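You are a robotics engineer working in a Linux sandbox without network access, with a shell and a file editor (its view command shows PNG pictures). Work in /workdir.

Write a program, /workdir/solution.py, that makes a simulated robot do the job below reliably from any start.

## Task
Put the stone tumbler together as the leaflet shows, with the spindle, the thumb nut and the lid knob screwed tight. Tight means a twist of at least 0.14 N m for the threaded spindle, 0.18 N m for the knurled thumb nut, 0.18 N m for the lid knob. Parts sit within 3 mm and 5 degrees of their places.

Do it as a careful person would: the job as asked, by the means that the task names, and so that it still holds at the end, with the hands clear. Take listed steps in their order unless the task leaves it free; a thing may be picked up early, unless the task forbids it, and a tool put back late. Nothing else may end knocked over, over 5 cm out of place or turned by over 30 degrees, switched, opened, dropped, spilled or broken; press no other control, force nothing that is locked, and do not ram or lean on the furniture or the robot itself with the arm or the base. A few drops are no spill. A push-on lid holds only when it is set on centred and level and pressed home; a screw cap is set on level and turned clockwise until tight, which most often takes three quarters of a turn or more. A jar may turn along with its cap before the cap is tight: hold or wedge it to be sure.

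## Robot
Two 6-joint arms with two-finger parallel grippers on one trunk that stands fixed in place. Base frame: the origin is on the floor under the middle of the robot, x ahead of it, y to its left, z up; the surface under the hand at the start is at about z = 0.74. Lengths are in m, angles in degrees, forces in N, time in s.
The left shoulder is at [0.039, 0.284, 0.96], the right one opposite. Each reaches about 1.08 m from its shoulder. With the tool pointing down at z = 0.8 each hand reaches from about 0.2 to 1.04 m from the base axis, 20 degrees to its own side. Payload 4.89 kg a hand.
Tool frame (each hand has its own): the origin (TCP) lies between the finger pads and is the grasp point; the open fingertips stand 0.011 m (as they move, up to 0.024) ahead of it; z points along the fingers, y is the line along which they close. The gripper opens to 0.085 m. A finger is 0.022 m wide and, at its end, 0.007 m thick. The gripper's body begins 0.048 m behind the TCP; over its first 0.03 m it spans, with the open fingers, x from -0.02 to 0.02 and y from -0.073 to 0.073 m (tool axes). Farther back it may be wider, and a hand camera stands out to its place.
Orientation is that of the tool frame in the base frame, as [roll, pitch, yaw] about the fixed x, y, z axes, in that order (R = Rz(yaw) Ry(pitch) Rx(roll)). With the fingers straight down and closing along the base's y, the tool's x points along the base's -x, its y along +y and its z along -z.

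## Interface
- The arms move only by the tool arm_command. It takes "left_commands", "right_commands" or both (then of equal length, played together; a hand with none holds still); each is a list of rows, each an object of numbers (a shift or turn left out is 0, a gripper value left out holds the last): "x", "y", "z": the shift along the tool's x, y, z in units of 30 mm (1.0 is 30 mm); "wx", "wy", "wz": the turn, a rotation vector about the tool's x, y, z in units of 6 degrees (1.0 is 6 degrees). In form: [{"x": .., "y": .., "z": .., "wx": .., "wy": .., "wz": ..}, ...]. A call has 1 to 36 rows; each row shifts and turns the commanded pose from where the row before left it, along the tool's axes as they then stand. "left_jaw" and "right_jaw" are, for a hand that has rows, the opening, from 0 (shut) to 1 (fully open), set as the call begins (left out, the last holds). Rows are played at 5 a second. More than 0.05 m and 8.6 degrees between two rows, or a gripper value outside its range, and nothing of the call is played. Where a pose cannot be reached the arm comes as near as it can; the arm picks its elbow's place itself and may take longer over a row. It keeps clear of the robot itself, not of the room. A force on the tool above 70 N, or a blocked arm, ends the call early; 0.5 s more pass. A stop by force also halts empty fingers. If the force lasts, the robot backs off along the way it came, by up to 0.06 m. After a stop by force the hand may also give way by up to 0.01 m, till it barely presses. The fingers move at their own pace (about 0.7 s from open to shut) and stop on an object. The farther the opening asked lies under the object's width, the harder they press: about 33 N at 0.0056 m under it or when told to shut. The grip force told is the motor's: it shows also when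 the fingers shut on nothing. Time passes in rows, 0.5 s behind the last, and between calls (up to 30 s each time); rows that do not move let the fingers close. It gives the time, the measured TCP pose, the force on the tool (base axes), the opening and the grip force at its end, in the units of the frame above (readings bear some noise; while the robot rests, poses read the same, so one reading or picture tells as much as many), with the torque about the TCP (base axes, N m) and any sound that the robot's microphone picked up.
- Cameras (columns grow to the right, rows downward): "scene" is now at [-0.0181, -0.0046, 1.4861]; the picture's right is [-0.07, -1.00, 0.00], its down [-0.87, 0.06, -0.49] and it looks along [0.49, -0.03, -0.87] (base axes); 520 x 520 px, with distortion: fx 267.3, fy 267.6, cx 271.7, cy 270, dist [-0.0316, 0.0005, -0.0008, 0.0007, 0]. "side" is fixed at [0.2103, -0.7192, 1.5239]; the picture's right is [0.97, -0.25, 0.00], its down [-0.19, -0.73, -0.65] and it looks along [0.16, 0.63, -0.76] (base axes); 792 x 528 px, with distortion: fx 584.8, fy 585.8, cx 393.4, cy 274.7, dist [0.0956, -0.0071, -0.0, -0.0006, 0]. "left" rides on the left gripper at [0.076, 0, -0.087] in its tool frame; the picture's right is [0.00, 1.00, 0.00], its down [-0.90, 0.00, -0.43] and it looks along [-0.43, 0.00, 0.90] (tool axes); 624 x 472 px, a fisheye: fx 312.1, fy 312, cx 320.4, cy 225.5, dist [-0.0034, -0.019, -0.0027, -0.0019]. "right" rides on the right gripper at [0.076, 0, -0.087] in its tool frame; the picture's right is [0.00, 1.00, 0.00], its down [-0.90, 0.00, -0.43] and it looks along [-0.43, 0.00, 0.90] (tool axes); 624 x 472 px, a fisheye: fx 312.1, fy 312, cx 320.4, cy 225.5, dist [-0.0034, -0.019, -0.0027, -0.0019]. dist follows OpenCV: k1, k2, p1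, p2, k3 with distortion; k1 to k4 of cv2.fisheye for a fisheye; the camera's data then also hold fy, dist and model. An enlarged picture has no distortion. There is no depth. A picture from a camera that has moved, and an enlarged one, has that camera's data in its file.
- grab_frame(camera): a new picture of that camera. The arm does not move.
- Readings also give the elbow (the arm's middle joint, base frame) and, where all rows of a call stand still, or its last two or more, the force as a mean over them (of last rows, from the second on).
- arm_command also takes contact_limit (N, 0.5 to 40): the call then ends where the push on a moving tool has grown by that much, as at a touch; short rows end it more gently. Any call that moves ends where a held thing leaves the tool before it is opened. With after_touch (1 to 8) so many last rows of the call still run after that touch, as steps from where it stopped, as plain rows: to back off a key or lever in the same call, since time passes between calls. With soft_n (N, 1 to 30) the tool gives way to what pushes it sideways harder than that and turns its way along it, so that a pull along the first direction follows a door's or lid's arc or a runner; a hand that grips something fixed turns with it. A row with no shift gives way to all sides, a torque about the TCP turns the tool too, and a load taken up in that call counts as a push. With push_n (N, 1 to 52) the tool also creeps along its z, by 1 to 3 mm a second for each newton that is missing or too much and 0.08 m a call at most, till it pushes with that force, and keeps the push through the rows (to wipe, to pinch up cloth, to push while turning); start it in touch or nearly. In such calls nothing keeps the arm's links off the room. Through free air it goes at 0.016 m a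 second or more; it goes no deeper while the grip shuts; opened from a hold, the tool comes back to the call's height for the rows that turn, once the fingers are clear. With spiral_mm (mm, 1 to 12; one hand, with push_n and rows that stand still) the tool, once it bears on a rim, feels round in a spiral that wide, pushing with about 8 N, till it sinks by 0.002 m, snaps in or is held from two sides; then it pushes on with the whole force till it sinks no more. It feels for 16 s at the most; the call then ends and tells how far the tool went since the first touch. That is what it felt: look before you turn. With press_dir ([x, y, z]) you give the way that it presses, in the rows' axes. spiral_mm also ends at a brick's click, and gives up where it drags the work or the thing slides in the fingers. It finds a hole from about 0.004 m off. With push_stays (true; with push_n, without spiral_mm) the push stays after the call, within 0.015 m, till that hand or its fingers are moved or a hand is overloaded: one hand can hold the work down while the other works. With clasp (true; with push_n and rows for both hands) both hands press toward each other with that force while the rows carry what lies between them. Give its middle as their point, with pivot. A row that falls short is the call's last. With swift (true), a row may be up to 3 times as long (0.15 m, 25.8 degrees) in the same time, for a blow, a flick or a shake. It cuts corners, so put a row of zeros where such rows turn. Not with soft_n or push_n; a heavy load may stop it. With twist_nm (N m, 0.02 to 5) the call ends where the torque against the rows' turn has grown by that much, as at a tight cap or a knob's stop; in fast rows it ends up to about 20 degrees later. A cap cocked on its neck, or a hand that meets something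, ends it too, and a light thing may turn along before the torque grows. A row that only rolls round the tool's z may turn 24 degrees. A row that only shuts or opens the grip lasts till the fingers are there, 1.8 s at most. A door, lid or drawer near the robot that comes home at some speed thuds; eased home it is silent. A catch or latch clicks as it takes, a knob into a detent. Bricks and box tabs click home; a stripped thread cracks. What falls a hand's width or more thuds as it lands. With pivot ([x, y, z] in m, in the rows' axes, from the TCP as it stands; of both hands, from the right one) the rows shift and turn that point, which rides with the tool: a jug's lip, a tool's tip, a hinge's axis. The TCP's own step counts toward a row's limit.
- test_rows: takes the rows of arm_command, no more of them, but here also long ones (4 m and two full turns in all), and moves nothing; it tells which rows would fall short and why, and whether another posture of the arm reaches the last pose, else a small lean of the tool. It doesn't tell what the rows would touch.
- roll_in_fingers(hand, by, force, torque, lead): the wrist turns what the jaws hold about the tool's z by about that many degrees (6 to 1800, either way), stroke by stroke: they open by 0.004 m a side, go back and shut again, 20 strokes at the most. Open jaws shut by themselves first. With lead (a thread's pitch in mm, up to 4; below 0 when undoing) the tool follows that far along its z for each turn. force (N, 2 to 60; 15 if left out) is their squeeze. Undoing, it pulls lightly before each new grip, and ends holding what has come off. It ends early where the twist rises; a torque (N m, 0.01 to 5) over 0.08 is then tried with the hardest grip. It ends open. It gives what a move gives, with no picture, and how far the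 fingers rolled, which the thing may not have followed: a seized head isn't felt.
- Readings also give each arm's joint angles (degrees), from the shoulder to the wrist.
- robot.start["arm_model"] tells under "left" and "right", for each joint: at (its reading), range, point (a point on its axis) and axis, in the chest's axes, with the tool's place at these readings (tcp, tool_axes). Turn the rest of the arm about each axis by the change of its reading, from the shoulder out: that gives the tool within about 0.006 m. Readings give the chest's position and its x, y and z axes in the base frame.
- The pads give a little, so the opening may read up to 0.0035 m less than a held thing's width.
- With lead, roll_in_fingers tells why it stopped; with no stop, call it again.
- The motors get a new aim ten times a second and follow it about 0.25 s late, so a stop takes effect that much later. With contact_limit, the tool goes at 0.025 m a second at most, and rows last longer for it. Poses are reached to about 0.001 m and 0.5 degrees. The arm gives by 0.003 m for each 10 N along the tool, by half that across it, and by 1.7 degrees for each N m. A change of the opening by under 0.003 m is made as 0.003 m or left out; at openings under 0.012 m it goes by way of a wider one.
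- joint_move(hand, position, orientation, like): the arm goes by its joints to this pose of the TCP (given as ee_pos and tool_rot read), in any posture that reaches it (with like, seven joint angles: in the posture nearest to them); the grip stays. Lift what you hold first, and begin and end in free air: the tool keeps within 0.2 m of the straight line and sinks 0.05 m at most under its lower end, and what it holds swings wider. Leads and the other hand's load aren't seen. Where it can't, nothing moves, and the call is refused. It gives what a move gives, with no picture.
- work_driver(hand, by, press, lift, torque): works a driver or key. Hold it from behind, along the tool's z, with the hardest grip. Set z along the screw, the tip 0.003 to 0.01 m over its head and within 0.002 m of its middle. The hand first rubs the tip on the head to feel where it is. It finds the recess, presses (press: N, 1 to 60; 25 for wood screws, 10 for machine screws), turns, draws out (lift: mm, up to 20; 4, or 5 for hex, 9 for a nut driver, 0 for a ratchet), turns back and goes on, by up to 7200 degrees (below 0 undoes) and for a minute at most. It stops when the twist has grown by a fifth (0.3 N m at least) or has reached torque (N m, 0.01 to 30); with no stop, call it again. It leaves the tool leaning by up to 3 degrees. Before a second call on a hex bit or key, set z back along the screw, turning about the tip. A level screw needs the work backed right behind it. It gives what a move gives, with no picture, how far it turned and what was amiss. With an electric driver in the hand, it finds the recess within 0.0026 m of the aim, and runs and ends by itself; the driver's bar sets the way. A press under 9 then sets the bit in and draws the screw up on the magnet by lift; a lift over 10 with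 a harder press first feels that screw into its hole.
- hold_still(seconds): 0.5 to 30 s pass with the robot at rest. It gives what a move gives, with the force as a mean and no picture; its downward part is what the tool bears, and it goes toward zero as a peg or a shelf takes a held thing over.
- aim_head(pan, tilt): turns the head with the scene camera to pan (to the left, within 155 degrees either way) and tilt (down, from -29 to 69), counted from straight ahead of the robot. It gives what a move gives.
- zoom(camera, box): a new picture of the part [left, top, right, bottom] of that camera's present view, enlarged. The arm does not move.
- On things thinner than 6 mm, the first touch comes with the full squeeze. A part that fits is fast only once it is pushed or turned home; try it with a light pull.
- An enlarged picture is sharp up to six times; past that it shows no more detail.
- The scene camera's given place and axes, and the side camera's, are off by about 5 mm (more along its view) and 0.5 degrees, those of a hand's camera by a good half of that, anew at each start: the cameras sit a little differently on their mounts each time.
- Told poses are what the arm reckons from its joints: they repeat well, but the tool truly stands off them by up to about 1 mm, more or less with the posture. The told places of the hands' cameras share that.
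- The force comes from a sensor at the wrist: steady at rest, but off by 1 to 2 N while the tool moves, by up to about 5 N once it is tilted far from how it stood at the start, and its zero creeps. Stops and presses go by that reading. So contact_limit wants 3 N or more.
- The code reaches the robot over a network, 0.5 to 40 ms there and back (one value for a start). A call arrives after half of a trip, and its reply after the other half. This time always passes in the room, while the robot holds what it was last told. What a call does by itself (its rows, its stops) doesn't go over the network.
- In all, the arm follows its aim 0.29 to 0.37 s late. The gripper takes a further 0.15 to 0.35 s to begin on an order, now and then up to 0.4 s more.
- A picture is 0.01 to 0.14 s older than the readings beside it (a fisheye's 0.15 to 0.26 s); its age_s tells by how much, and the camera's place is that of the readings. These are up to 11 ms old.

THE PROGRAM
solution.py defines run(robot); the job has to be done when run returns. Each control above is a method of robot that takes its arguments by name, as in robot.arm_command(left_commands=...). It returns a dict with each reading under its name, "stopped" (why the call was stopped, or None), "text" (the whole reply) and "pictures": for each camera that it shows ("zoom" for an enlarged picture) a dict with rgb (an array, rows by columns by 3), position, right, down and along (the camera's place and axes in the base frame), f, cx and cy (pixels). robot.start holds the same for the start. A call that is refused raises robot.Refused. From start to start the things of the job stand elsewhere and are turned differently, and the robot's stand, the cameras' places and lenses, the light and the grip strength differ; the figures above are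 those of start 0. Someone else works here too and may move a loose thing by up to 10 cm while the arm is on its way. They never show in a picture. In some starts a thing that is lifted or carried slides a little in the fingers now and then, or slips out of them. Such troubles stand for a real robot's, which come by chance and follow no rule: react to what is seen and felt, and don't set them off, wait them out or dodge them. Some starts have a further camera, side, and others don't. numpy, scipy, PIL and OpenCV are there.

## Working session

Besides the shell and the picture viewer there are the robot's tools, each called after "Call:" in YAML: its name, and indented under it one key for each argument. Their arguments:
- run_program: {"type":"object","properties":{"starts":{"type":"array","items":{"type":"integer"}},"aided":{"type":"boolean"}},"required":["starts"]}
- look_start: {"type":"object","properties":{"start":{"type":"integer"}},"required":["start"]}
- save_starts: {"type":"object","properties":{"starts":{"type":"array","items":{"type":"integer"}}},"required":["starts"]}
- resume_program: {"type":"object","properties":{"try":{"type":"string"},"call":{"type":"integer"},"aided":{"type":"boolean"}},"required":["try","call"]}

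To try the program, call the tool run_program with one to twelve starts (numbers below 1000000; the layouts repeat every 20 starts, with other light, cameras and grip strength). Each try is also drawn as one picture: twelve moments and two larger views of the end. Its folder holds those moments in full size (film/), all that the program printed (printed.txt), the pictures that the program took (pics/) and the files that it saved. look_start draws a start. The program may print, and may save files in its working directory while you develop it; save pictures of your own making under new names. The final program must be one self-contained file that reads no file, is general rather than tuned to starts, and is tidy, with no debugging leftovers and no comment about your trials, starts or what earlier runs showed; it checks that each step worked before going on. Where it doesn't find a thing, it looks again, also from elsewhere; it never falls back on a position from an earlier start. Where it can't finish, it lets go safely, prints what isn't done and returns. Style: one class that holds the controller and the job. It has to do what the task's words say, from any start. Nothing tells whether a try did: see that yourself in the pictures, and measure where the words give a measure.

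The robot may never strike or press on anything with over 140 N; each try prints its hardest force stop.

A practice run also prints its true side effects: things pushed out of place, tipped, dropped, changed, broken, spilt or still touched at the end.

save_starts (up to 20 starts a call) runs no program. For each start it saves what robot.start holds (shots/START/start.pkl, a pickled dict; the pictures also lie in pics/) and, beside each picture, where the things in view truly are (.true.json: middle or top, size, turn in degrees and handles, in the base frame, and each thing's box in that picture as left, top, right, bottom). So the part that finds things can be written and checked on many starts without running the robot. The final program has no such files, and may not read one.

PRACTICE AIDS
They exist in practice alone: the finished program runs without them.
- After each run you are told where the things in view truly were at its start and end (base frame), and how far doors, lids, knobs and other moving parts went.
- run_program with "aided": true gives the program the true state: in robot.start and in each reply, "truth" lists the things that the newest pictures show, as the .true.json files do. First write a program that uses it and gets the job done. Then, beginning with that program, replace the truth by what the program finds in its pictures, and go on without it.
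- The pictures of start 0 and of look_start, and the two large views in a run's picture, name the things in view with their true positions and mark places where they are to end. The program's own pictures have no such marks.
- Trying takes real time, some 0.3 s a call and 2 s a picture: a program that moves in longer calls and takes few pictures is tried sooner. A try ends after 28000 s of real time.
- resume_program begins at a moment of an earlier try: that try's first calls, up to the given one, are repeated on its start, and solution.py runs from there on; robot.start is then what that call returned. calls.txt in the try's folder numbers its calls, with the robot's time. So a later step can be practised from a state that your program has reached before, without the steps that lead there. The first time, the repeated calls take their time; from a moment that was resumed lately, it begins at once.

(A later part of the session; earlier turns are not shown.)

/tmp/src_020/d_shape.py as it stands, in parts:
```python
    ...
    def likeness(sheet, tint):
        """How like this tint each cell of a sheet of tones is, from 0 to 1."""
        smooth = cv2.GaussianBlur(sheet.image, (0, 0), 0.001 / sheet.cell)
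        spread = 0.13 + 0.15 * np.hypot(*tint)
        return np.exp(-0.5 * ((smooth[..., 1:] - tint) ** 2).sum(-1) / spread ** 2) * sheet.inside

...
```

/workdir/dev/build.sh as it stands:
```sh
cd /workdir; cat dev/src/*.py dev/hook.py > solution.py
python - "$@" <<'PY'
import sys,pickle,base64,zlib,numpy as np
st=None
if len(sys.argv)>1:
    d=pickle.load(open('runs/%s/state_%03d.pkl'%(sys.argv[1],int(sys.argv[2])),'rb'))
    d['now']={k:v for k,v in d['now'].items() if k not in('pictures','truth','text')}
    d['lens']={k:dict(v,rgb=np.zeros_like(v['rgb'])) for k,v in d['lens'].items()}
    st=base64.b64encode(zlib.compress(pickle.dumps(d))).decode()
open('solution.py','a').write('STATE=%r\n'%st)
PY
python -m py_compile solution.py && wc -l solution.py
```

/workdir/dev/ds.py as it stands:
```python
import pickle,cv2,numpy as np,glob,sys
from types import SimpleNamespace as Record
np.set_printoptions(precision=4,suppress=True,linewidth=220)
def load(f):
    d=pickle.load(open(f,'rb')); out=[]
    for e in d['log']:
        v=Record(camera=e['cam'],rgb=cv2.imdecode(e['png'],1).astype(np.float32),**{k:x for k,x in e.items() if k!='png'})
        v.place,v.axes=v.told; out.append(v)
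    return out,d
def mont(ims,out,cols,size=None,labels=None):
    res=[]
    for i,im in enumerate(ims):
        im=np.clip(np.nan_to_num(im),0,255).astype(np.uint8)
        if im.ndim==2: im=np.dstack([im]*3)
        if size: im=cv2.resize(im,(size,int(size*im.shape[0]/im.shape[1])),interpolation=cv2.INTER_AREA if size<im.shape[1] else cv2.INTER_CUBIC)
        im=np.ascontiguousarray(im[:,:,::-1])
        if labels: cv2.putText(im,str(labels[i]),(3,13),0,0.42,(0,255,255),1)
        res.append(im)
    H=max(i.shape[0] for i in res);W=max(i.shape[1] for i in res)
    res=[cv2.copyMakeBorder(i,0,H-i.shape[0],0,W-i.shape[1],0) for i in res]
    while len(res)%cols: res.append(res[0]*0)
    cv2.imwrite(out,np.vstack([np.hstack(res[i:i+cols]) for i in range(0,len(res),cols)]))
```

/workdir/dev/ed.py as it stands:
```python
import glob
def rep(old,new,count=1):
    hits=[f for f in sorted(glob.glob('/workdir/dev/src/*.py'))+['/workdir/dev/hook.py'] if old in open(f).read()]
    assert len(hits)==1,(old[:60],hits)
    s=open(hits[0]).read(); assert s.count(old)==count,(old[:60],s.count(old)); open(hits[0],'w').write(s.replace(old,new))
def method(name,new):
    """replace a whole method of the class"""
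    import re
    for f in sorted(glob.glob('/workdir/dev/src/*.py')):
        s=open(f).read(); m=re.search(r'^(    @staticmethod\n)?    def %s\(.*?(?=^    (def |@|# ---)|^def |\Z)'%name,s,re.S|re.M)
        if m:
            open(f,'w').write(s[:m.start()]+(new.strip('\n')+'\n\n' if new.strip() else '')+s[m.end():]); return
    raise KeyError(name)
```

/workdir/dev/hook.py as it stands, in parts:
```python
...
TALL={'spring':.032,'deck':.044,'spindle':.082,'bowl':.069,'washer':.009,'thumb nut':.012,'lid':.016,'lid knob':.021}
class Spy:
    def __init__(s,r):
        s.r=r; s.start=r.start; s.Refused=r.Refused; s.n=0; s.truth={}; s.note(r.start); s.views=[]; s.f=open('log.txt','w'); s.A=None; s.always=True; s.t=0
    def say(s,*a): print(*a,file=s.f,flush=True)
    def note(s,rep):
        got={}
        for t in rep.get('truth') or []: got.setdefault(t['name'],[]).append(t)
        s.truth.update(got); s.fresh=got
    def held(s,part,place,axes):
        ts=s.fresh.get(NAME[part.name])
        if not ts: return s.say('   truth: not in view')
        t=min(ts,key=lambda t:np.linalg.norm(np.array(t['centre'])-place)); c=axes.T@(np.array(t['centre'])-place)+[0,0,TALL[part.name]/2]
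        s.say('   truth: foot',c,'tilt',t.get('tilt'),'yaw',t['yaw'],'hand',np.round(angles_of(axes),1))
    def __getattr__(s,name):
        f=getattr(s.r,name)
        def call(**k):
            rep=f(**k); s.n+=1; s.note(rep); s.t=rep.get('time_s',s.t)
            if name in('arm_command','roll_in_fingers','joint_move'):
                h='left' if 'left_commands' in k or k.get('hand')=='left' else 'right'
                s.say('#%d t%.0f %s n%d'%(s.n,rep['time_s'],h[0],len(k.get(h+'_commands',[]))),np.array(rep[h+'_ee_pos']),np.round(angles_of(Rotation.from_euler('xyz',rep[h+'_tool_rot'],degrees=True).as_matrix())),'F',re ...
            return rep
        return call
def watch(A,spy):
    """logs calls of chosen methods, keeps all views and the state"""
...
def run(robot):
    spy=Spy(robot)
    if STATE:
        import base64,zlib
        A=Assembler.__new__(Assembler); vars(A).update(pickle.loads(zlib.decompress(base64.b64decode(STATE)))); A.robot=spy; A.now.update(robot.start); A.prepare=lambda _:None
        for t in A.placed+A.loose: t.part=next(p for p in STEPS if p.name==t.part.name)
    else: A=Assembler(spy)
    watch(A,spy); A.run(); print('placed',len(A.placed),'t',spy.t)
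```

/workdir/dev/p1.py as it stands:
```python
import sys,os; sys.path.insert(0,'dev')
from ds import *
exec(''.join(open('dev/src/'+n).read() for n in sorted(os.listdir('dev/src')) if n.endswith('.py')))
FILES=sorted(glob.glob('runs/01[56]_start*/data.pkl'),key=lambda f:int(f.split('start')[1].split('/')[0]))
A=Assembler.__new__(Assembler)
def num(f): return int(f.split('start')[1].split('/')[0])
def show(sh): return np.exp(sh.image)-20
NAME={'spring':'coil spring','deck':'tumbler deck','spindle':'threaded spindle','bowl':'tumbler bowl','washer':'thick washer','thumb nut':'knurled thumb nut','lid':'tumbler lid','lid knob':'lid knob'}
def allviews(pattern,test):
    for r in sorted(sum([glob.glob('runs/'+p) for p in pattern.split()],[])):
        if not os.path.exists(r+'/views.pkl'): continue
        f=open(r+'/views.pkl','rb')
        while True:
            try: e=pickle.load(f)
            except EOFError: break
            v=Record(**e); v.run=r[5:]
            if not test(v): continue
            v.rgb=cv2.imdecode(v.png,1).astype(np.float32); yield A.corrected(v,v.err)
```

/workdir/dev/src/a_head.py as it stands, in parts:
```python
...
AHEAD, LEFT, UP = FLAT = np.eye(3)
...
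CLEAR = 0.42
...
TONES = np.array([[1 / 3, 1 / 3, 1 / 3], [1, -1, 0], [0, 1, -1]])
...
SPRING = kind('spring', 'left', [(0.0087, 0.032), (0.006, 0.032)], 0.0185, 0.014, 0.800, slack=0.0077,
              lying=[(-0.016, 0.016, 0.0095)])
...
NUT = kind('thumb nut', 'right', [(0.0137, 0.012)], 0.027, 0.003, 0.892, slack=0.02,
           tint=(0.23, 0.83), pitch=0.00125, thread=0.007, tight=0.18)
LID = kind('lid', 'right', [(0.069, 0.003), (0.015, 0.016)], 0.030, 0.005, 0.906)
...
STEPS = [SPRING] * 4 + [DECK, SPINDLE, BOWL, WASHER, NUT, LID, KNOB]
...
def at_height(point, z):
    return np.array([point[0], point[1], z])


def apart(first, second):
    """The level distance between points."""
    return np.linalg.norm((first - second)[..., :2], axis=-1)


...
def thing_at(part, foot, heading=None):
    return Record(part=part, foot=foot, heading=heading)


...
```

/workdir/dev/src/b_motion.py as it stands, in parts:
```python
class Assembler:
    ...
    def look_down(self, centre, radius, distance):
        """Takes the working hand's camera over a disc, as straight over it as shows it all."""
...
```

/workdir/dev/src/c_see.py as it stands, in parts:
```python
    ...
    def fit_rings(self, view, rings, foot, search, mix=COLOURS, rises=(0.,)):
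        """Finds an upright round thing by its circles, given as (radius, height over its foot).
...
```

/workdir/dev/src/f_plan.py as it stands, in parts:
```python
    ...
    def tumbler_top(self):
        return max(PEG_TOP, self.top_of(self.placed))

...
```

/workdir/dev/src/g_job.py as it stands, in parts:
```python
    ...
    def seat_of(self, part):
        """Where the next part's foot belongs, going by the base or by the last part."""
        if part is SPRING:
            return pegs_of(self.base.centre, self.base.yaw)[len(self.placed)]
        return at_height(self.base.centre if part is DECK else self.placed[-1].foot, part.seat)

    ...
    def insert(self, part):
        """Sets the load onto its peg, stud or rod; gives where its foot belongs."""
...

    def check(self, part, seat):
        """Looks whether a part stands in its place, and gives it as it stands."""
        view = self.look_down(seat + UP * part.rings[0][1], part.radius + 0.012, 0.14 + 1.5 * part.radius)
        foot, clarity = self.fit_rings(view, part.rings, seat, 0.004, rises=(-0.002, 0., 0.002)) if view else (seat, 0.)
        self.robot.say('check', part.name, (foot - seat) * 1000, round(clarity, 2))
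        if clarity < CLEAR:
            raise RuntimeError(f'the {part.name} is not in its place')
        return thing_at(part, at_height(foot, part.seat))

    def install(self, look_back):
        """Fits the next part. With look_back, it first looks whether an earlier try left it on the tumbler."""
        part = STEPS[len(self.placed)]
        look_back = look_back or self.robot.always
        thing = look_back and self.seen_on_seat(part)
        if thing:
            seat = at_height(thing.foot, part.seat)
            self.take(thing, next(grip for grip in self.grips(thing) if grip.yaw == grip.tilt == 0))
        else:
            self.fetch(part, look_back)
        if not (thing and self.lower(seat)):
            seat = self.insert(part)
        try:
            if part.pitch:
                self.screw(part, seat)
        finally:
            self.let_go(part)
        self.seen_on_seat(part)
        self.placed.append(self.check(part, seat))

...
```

```bash
cd /workdir; grep "^on seat thumb" runs/021_start{0,1,12}/log.txt | head -12; cat > /tmp/t7.py <<'E'
exec(open('dev/p1.py').read())
V=[];seen=set()
for v in allviews('021*', lambda v: v.tag=='seen_on_seat' and v.done==8):
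    if v.run in seen: continue
    seen.add(v.run); h,w=v.rgb.shape[:2]; V.append(v.rgb[h//4:3*h//4,w//4:3*w//4])
mont(V,'my/v.png',4,300)
E
python /tmp/t7.py
```

```text
runs/021_start0/log.txt:on seat thumb nut [-4.9899  0.7586  6.7295] 0.7
runs/021_start0/log.txt:on seat thumb nut [-4.997   0.7029  6.6493] 0.71
runs/021_start0/log.txt:on seat thumb nut [-5.1549  0.9204  6.6355] 0.68
runs/021_start0/log.txt:on seat thumb nut [-4.9239  0.8047  7.1423] 0.72
runs/021_start0/log.txt:on seat thumb nut [-4.9065  1.4264  7.1559] 0.7
runs/021_start0/log.txt:on seat thumb nut [-5.0133  1.2994  6.5958] 0.72
runs/021_start0/log.txt:on seat thumb nut [-4.9087  1.1813  7.0834] 0.72
runs/021_start0/log.txt:on seat thumb nut [-5.0385  1.2991  6.5201] 0.7
runs/021_start1/log.txt:on seat thumb nut [-5.1565  0.0889  8.1492] 0.78
runs/021_start1/log.txt:on seat thumb nut [-5.3416 -0.2564  7.6509] 0.66
runs/021_start1/log.txt:on seat thumb nut [-5.3619 -0.0274  7.6876] 0.67
runs/021_start1/log.txt:on seat thumb nut [-5.6377  0.1826  7.4903] 0.65
```

View /workdir/my/v.png

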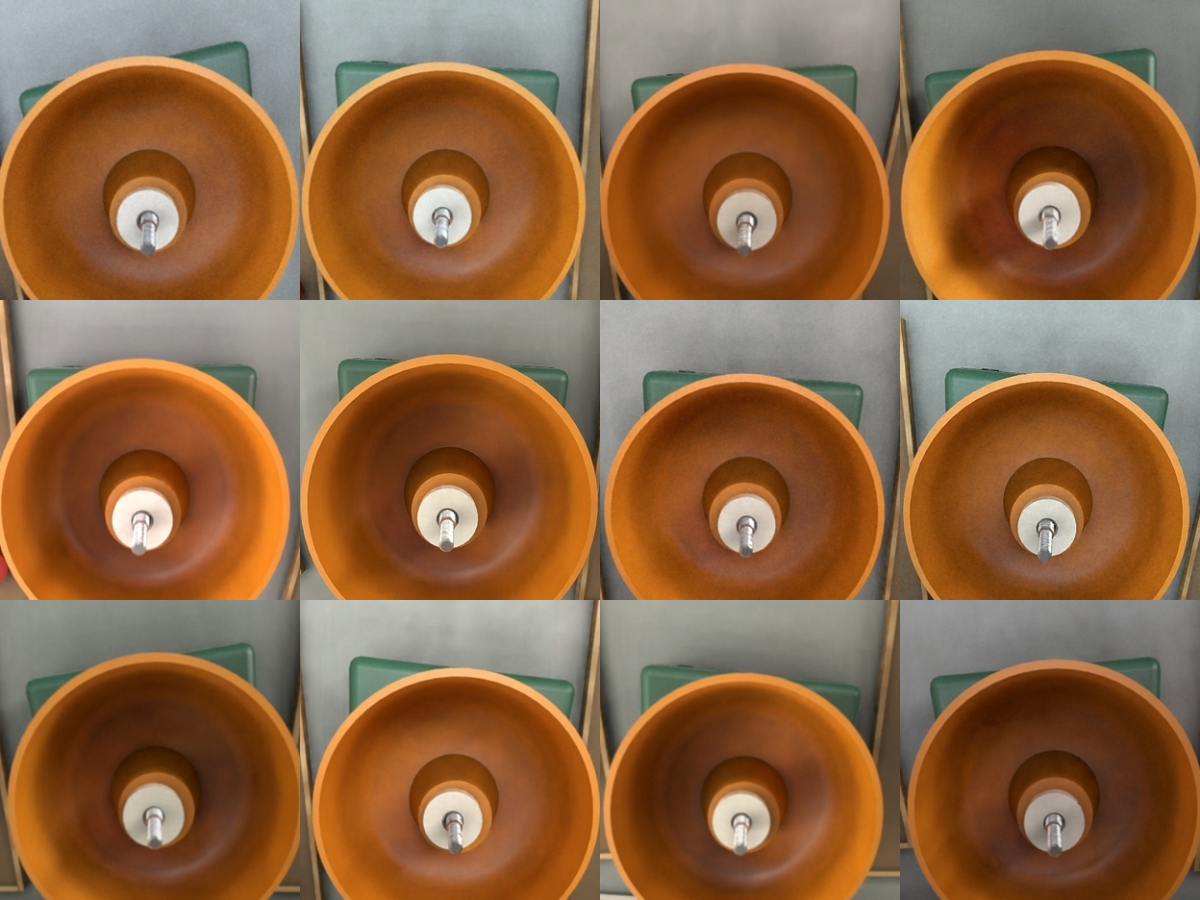

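```bash
cd /workdir; ls runs | sed 's/_start.*//' | uniq -c | tail -8; cat > /tmp/t8.py <<'E'
exec(open('dev/p1.py').read())
import collections
def cover(view,part,foot):
    radius,height=part.rings[0]
    sheet=A.sheet(view,foot+UP*height,radius,radius/20,mix=TONES)
    return A.likeness(sheet,part.tint)[sheet.off<radius].mean(), np.median(sheet.image[sheet.off<radius],axis=0)
R=collections.defaultdict(list)
for v in allviews('021* 020* 019*', lambda v: v.tag in('seen_on_seat','check') and v.done>=4):
    part=STEPS[v.done]
    ts=v.truth.get(NAME[part.name]) or []
    seat=v.centre-UP*part.rings[0][1]
    there=any(np.linalg.norm(np.array(t['centre'])[:2]-seat[:2])<0.01 for t in ts)
    if v.tag=='check': foot,cl=A.fit_rings(v,part.rings,seat,0.004,rises=(-0.002,0,0.002))
    else:
        if len(R[part.name,v.tag,there])>=12 and part is not NUT: continue
        if part is NUT and any(x[0]==v.run for x in R[part.name,v.tag,there]): continue
        foot,cl=A.fit_rings(v,part.rings,seat,0.003,rises=np.arange(-0.002,0.04,0.002))
    R[part.name,v.tag,there].append((v.run,cl,cover(v,part,foot)[0],apart(foot,seat)*1000))
for k in sorted(R):
    a=np.array([x[1:] for x in R[k]]); print(k,len(a),'clar %.2f-%.2f'%(a[:,0].min(),a[:,0].max()),'cover %.2f-%.2f'%(a[:,1].min(),a[:,1].max()),'off %.1f-%.1f'%(a[:,2].min(),a[:,2].max()))
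E
python /tmp/t8.py
```

```text
      1 014
      2 015
      8 016
      1 017
      4 018
      1 019
      8 020
     12 021
('bowl', 'check', True) 18 clar 0.03-0.97 cover 0.07-0.66 off 0.4-3.3
('bowl', 'seen_on_seat', False) 12 clar 0.27-0.41 cover 0.00-0.00 off 1.5-3.4
('bowl', 'seen_on_seat', True) 12 clar 0.93-0.96 cover 0.62-0.68 off 0.7-2.8
('deck', 'check', True) 20 clar 0.15-0.90 cover 0.24-0.98 off 0.0-0.9
('deck', 'seen_on_seat', False) 12 clar 0.14-0.24 cover 0.29-0.45 off 1.0-3.0
('deck', 'seen_on_seat', True) 12 clar 0.63-0.80 cover 0.83-0.98 off 0.2-1.4
('lid', 'check', True) 5 clar 0.09-0.09 cover 0.12-0.24 off 0.5-0.9
('lid knob', 'check', True) 4 clar 0.94-0.95 cover 0.73-0.80 off 0.2-0.5
('spindle', 'check', True) 18 clar 0.61-0.86 cover 0.89-0.99 off 0.0-1.0
('spindle', 'seen_on_seat', False) 12 clar 0.11-0.18 cover 0.86-0.99 off 2.1-4.5
('spindle', 'seen_on_seat', True) 12 clar 0.69-0.75 cover 0.93-0.99 off 0.2-1.2
('thumb nut', 'check', True) 5 clar 0.52-0.69 cover 0.85-0.87 off 0.2-1.4
('thumb nut', 'seen_on_seat', False) 12 clar 0.66-0.79 cover 0.01-0.02 off 4.9-5.5
('washer', 'check', True) 18 clar 0.77-0.87 cover 0.60-0.94 off 0.2-1.8
('washer', 'seen_on_seat', False) 12 clar 0.24-0.31 cover 0.11-0.20 off 1.3-5.1
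('washer', 'seen_on_seat', True) 12 clar 0.59-0.66 cover 0.70-0.92 off 0.2-3.2
```

```bash
cd /workdir; python - <<'E'
import glob,re,collections,numpy as np
R=collections.defaultdict(list)
for r in sorted(glob.glob('runs/021*')):
    for l in open(r+'/log.txt'):
        m=re.match(r'(check|sight) ([a-z ]+) \[(.*?)\] ([\d.]+)',l)
        if m: R[m[1],m[2]].append([float(m[4])]+[float(x) for x in m[3].split()])
for k in sorted(R):
    a=np.array(R[k]); print(k,len(a),'clar',np.sort(a[:,0])[:6],a[:,0].max(), ('off',np.abs(a[:,1:]).max(0).round(1)) if k[0]=='check' else '')
E
grep -h "twists" runs/021*/log.txt | tr '\n' ';' | sed 's/idle//g; s/twists//g; s/left//g'; echo; grep -h "deck yaw" runs/021*/log.txt | sed 's/np.float[0-9]*//g' | tr '\n' ' '; echo;  grep "TROUBLE" runs/021*/log.txt | grep -v "thumb nut"
```

```text
('check', 'bowl') 12 clar [0.93 0.94 0.95 0.96 0.96 0.96] 0.97 ('off', array([2.4, 1.7, 1.5]))
('check', 'deck') 12 clar [0.64 0.67 0.68 0.68 0.73 0.84] 0.9 ('off', array([0.4, 0.7, 0.7]))
('check', 'spindle') 12 clar [0.61 0.62 0.67 0.7  0.76 0.79] 0.86 ('off', array([0.6, 0.9, 0.7]))
('check', 'spring') 48 clar [0.93 0.93 0.93 0.93 0.93 0.94] 0.97 ('off', array([ 1.1,  0.8, 12.7]))
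('check', 'washer') 12 clar [0.77 0.78 0.8  0.81 0.81 0.82] 0.87 ('off', array([0.7, 0.9, 0.8]))
('sight', 'bowl') 24 clar [0.55 0.56 0.56 0.57 0.6  0.77] 0.96 
('sight', 'deck') 12 clar [0.59 0.6  0.6  0.6  0.62 0.67] 0.78 
('sight', 'spindle') 24 clar [0.46 0.51 0.51 0.53 0.53 0.81] 0.97 
('sight', 'spring') 48 clar [0.7  0.71 0.71 0.72 0.73 0.73] 0.86 
('sight', 'washer') 24 clar [0.61 0.64 0.64 0.65 0.65 0.84] 0.98 
 0.0001  0.0  0.275; -0.0003  0.0  0.235; 0.0  0.0  0.25; 0.0001  0.0  0.235; -0.0013  0.01  0.225; 0.0  0.01  0.245; 0.0  0.0  0.225; 0.0001  0.0  0.235; 0.0001  0.01  0.23; 0.0  0.0  0.245; 0.0001  0.0  0.25; 0.0001  0.01  0.24;
deck yaw ((0.37178338), (7.5)) deck yaw ((0.35083), (4.0)) deck yaw ((0.34227267), (-4.5)) deck yaw ((0.4176448), (5.0)) deck yaw ((0.39778587), (-9.0)) deck yaw ((0.41861528), (1.75)) deck yaw ((0.37176588), (3.25)) deck yaw ((0.39486107), (10.5)) deck yaw ((0.35426027), (-0.5)) deck yaw ((0.34694606), (1.0)) deck yaw ((0.39230254), (0.25)) deck yaw ((0.39557028), (4.25)) 
runs/021_start11/log.txt:TROUBLE the fingers did not close on the washer
runs/021_start12/log.txt:TROUBLE the spring left the fingers
runs/021_start12/log.txt:TROUBLE the spring left the fingers
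runs/021_start12/log.txt:TROUBLE the spindle left the fingers
runs/021_start14/log.txt:TROUBLE the spring left the fingers
runs/021_start15/log.txt:TROUBLE the spindle left the fingers
runs/021_start15/log.txt:TROUBLE the washer left the fingers
runs/021_start6/log.txt:TROUBLE the spindle left the fingers
runs/021_start6/log.txt:TROUBLE the spindle left the fingers
```

```bash
cd /workdir; python - <<'E'
import glob,re,collections,numpy as np
for r in sorted(glob.glob('runs/021*')):
    L=open(r+'/log.txt').read().split('\n'); out=[]
    for i,l in enumerate(L):
        m=re.match(r'load ([a-z ]+) expected \[(.*?)\] seen \[(.*?)\] ([\d.]+)',l)
        if m:
            e,s=[np.array(x.split(),float)*1000 for x in(m[2],m[3])]
            t=re.search(r'foot \[(.*?)\] tilt (\S+)',L[i+1]); tt=np.array(t[1].split(),float)*1000 if t else s*np.nan
            out.append('%s c%s s-e%s t-s%s tilt%s'%(m[1][:4],m[4],np.round(s-e).astype(int),np.round(tt-s).astype(int),t and t[2]))
        m=re.match(r'short by (\S+)',l)
        if m: out.append('<%.1f>'%(float(m[1])*1000))
    print(r[9:],' '.join(out))
E
```

```text
start0 <-0.2> <0.0> <0.2> <-0.3> deck c0.6 s-e[0 1 0] t-s[-1 -1 -1] tilt0 <0.1> spin c0.42 s-e[-1  1  0] t-s[ 0 -1  0] tilt0 <8.0> bowl c0.72 s-e[1 3 2] t-s[-1 -1 -1] tilt2 <0.9> wash c0.6 s-e[0 0 0] t-s[0 0 0] tilt0 <0.3>
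start1 <-0.4> <-0.2> <-0.3> <-0.4> deck c0.58 s-e[0 0 0] t-s[-1  0  0] tilt0 <0.1> spin c0.54 s-e[-1  0  0] t-s[1 0 0] tilt0 <7.2> bowl c0.7 s-e[-1  2  2] t-s[ 0  0 -1] tilt2 <0.2> wash c0.67 s-e[0 0 0] t-s[0 1 0] tilt0 <0.2>
start10 <-0.2> <-0.1> <-0.3> <0.1> deck c0.55 s-e[0 0 0] t-s[0 0 0] tilt0 <0.2> spin c0.58 s-e[-1  0  0] t-s[2 0 0] tilt0 <7.9> bowl c0.72 s-e[-2  2  2] t-s[ 1 -1  0] tilt2 bowl c0.69 s-e[-1  1  2] t-s[ 2 -1 -1] tilt1 <25.8> <0.3> wash c0.73 s-e[0 0 0] t-s[1 0 0] tilt0 <0.4>
start11 <0.1> <-0.1> <0.1> <-0.2> deck c0.62 s-e[0 0 1] t-s[ 1  0 -1] tilt0 <0.0> spin c0.49 s-e[-2  0  1] t-s[ 2  0 -1] tilt0 <7.9> bowl c0.72 s-e[-1  2  2] t-s[ 1 -1 -1] tilt2 <0.5> wash c0.68 s-e[0 0 0] t-s[0 0 0] tilt0 <0.4>
start12 <0.0> <8.5> <-0.3> <0.0> <0.0> deck c0.55 s-e[0 0 0] t-s[ 1  0 -1] tilt0 <-0.0> spin c0.55 s-e[-1  0  1] t-s[2 0 0] tilt0 <6.6> bowl c0.72 s-e[-1  1  6] t-s[ 1 -1 -1] tilt2 bowl c0.66 s-e[-1  2  0] t-s[ 1 -1 -1] tilt2 <22.8> <-3.3> wash c0.68 s-e[0 0 0] t-s[1 0 0] tilt0 <-0.3>
start13 <-0.1> <-0.2> <-0.1> <0.1> deck c0.59 s-e[0 0 1] t-s[0 0 0] tilt0 <0.3> spin c0.54 s-e[-1  0  0] t-s[1 1 0] tilt0 <7.7> bowl c0.7 s-e[1 1 2] t-s[ 0 -1  0] tilt2 <0.1> wash c0.64 s-e[ 0  0 -1] t-s[0 0 0] tilt0 <-0.7>
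start14 <0.1> <0.1> <0.2> <0.3> deck c0.58 s-e[0 0 1] t-s[-9223372036854775808 -9223372036854775808 -9223372036854775808] tiltNone <0.1> spin c0.47 s-e[-2  0  1] t-s[2 0 0] tilt0 <8.2> bowl c0.74 s-e[-1  2  2] t-s[ 0 -1 -1] tilt2 bowl c0.7 s-e[-1  2  2] t-s[ 1 -1 -1] tilt1 <25.6> <-0.1> wash c0.64 s-e[0 0 0] t-s[0 0 0] tilt0 <0.2>
start15 <0.0> <0.2> <-0.3> <-0.1> deck c0.58 s-e[-1  0  1] t-s[0 0 0] tilt0 <0.3> spin c0.48 s-e[-2  0  0] t-s[2 0 0] tilt0 <7.7> bowl c0.71 s-e[-1  1  2] t-s[ 1 -1  0] tilt2 bowl c0.66 s-e[-2  2  2] t-s[ 1  0 -1] tilt1 <25.8> <-0.1> wash c0.64 s-e[-1  0  1] t-s[1 0 0] tilt0 <-0.1>
start2 <-0.1> <0.0> <-0.1> <-0.2> deck c0.6 s-e[-1  0  1] t-s[ 1  1 -1] tilt0 <0.2> spin c0.53 s-e[-1  0  0] t-s[1 0 1] tilt0 <7.5> bowl c0.71 s-e[0 2 2] t-s[ 0 -1 -1] tilt2 <0.1> wash c0.65 s-e[0 0 0] t-s[0 0 0] tilt0 <0.3>
start5 <0.2> <-0.1> <0.1> <-0.2> deck c0.62 s-e[-1  0  1] t-s[ 0  0 -1] tilt0 <0.0> spin c0.54 s-e[-2  0  0] t-s[2 1 0] tilt0 <7.9> bowl c0.74 s-e[0 2 2] t-s[-1 -2 -1] tilt2 <-0.1> wash c0.68 s-e[0 0 0] t-s[1 0 0] tilt0 <0.3>
start6 <-0.5> <-0.1> <-0.2> <-0.1> deck c0.57 s-e[ 0 -1  0] t-s[0 1 0] tilt0 <0.0> spin c0.53 s-e[-1  0  0] t-s[1 0 0] tilt0 <7.8> bowl c0.73 s-e[-1  1  2] t-s[ 0 -1  0] tilt2 <0.9> wash c0.65 s-e[0 0 0] t-s[1 0 0] tilt0 <0.0>
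start9 <0.1> <0.1> <-0.1> <0.3> deck c0.56 s-e[0 0 1] t-s[ 1  0 -1] tilt0 <0.2> spin c0.54 s-e[-2  0  1] t-s[2 0 0] tilt0 <7.9> bowl c0.7 s-e[1 1 2] t-s[ 1 -1 -1] tilt2 <-0.1> wash c0.68 s-e[ 0 -1  0] t-s[0 1 0] tilt0 <0.2><stdin>:9: RuntimeWarning: invalid value encountered in cast
```

```bash
cd /workdir; cp -r dev/src /tmp/src_021; python - <<'E'
import sys; sys.path.insert(0,'dev')
from ed import *
method('seen_on_seat','''
    def shows(self, view, part, seat, rises):
        """The foot of a part that the view shows at one of the rises over its seat, or else None."""
        if view is None:
            return None
        foot, clarity = self.fit_rings(view, part.rings, seat, 0.004, rises=rises)
        radius, height = part.rings[0]
        top = self.sheet(view, foot + UP * height, radius, radius / 20, mix=TONES)
        tinted = part in (SPRING, LID) or self.likeness(top, part.tint)[top.off < radius].mean() > 0.3
        self.robot.say('shows', part.name, (foot - seat) * 1000, round(clarity, 2), round(self.likeness(top, part.tint)[top.off < radius].mean(), 2))
        return foot if tinted and clarity > CLEAR else None

    def seen_on_seat(self, part):
        """The part as it sits on the peg, stud or rod that takes it, if a slanting look shows it there."""
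        seat = self.seat_of(part)
        view = self.look_down(seat + UP * part.rings[0][1], 0.11, 0.18 + part.radius / 2)
        foot = self.shows(view, part, seat, np.arange(-0.002, self.tumbler_top() - part.seat, 0.002))
        return None if foot is None else thing_at(part, foot)
''')
method('check','''
    def check(self, part, seat):
        """Looks whether a part stands in its place, and gives it as it stands."""
        view = self.look_down(seat + UP * part.rings[0][1], part.radius + 0.012, 0.14 + 1.5 * part.radius)
        foot = self.shows(view, part, seat, (-0.002, 0., 0.002))
        if foot is None:
            raise RuntimeError(f'the {part.name} is not in its place')
        return thing_at(part, at_height(foot, part.seat))
''')
rep("        look_back = look_back or self.robot.always\n","        self.robot.always and self.seen_on_seat(part)\n")
rep("        self.seen_on_seat(part)\n        self.placed","        self.robot.always and self.seen_on_seat(part)\n        self.placed")
rep("s.always=True;","")
rep("class Spy:\n","class Spy:\n    always=property(lambda s:len(s.A.placed)>=8)\n")
rep("    watch(A,spy); A.run()","    spy.A=A; watch(A,spy); A.run()")
E
sh dev/build.sh
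```

```text
1112 solution.py
```

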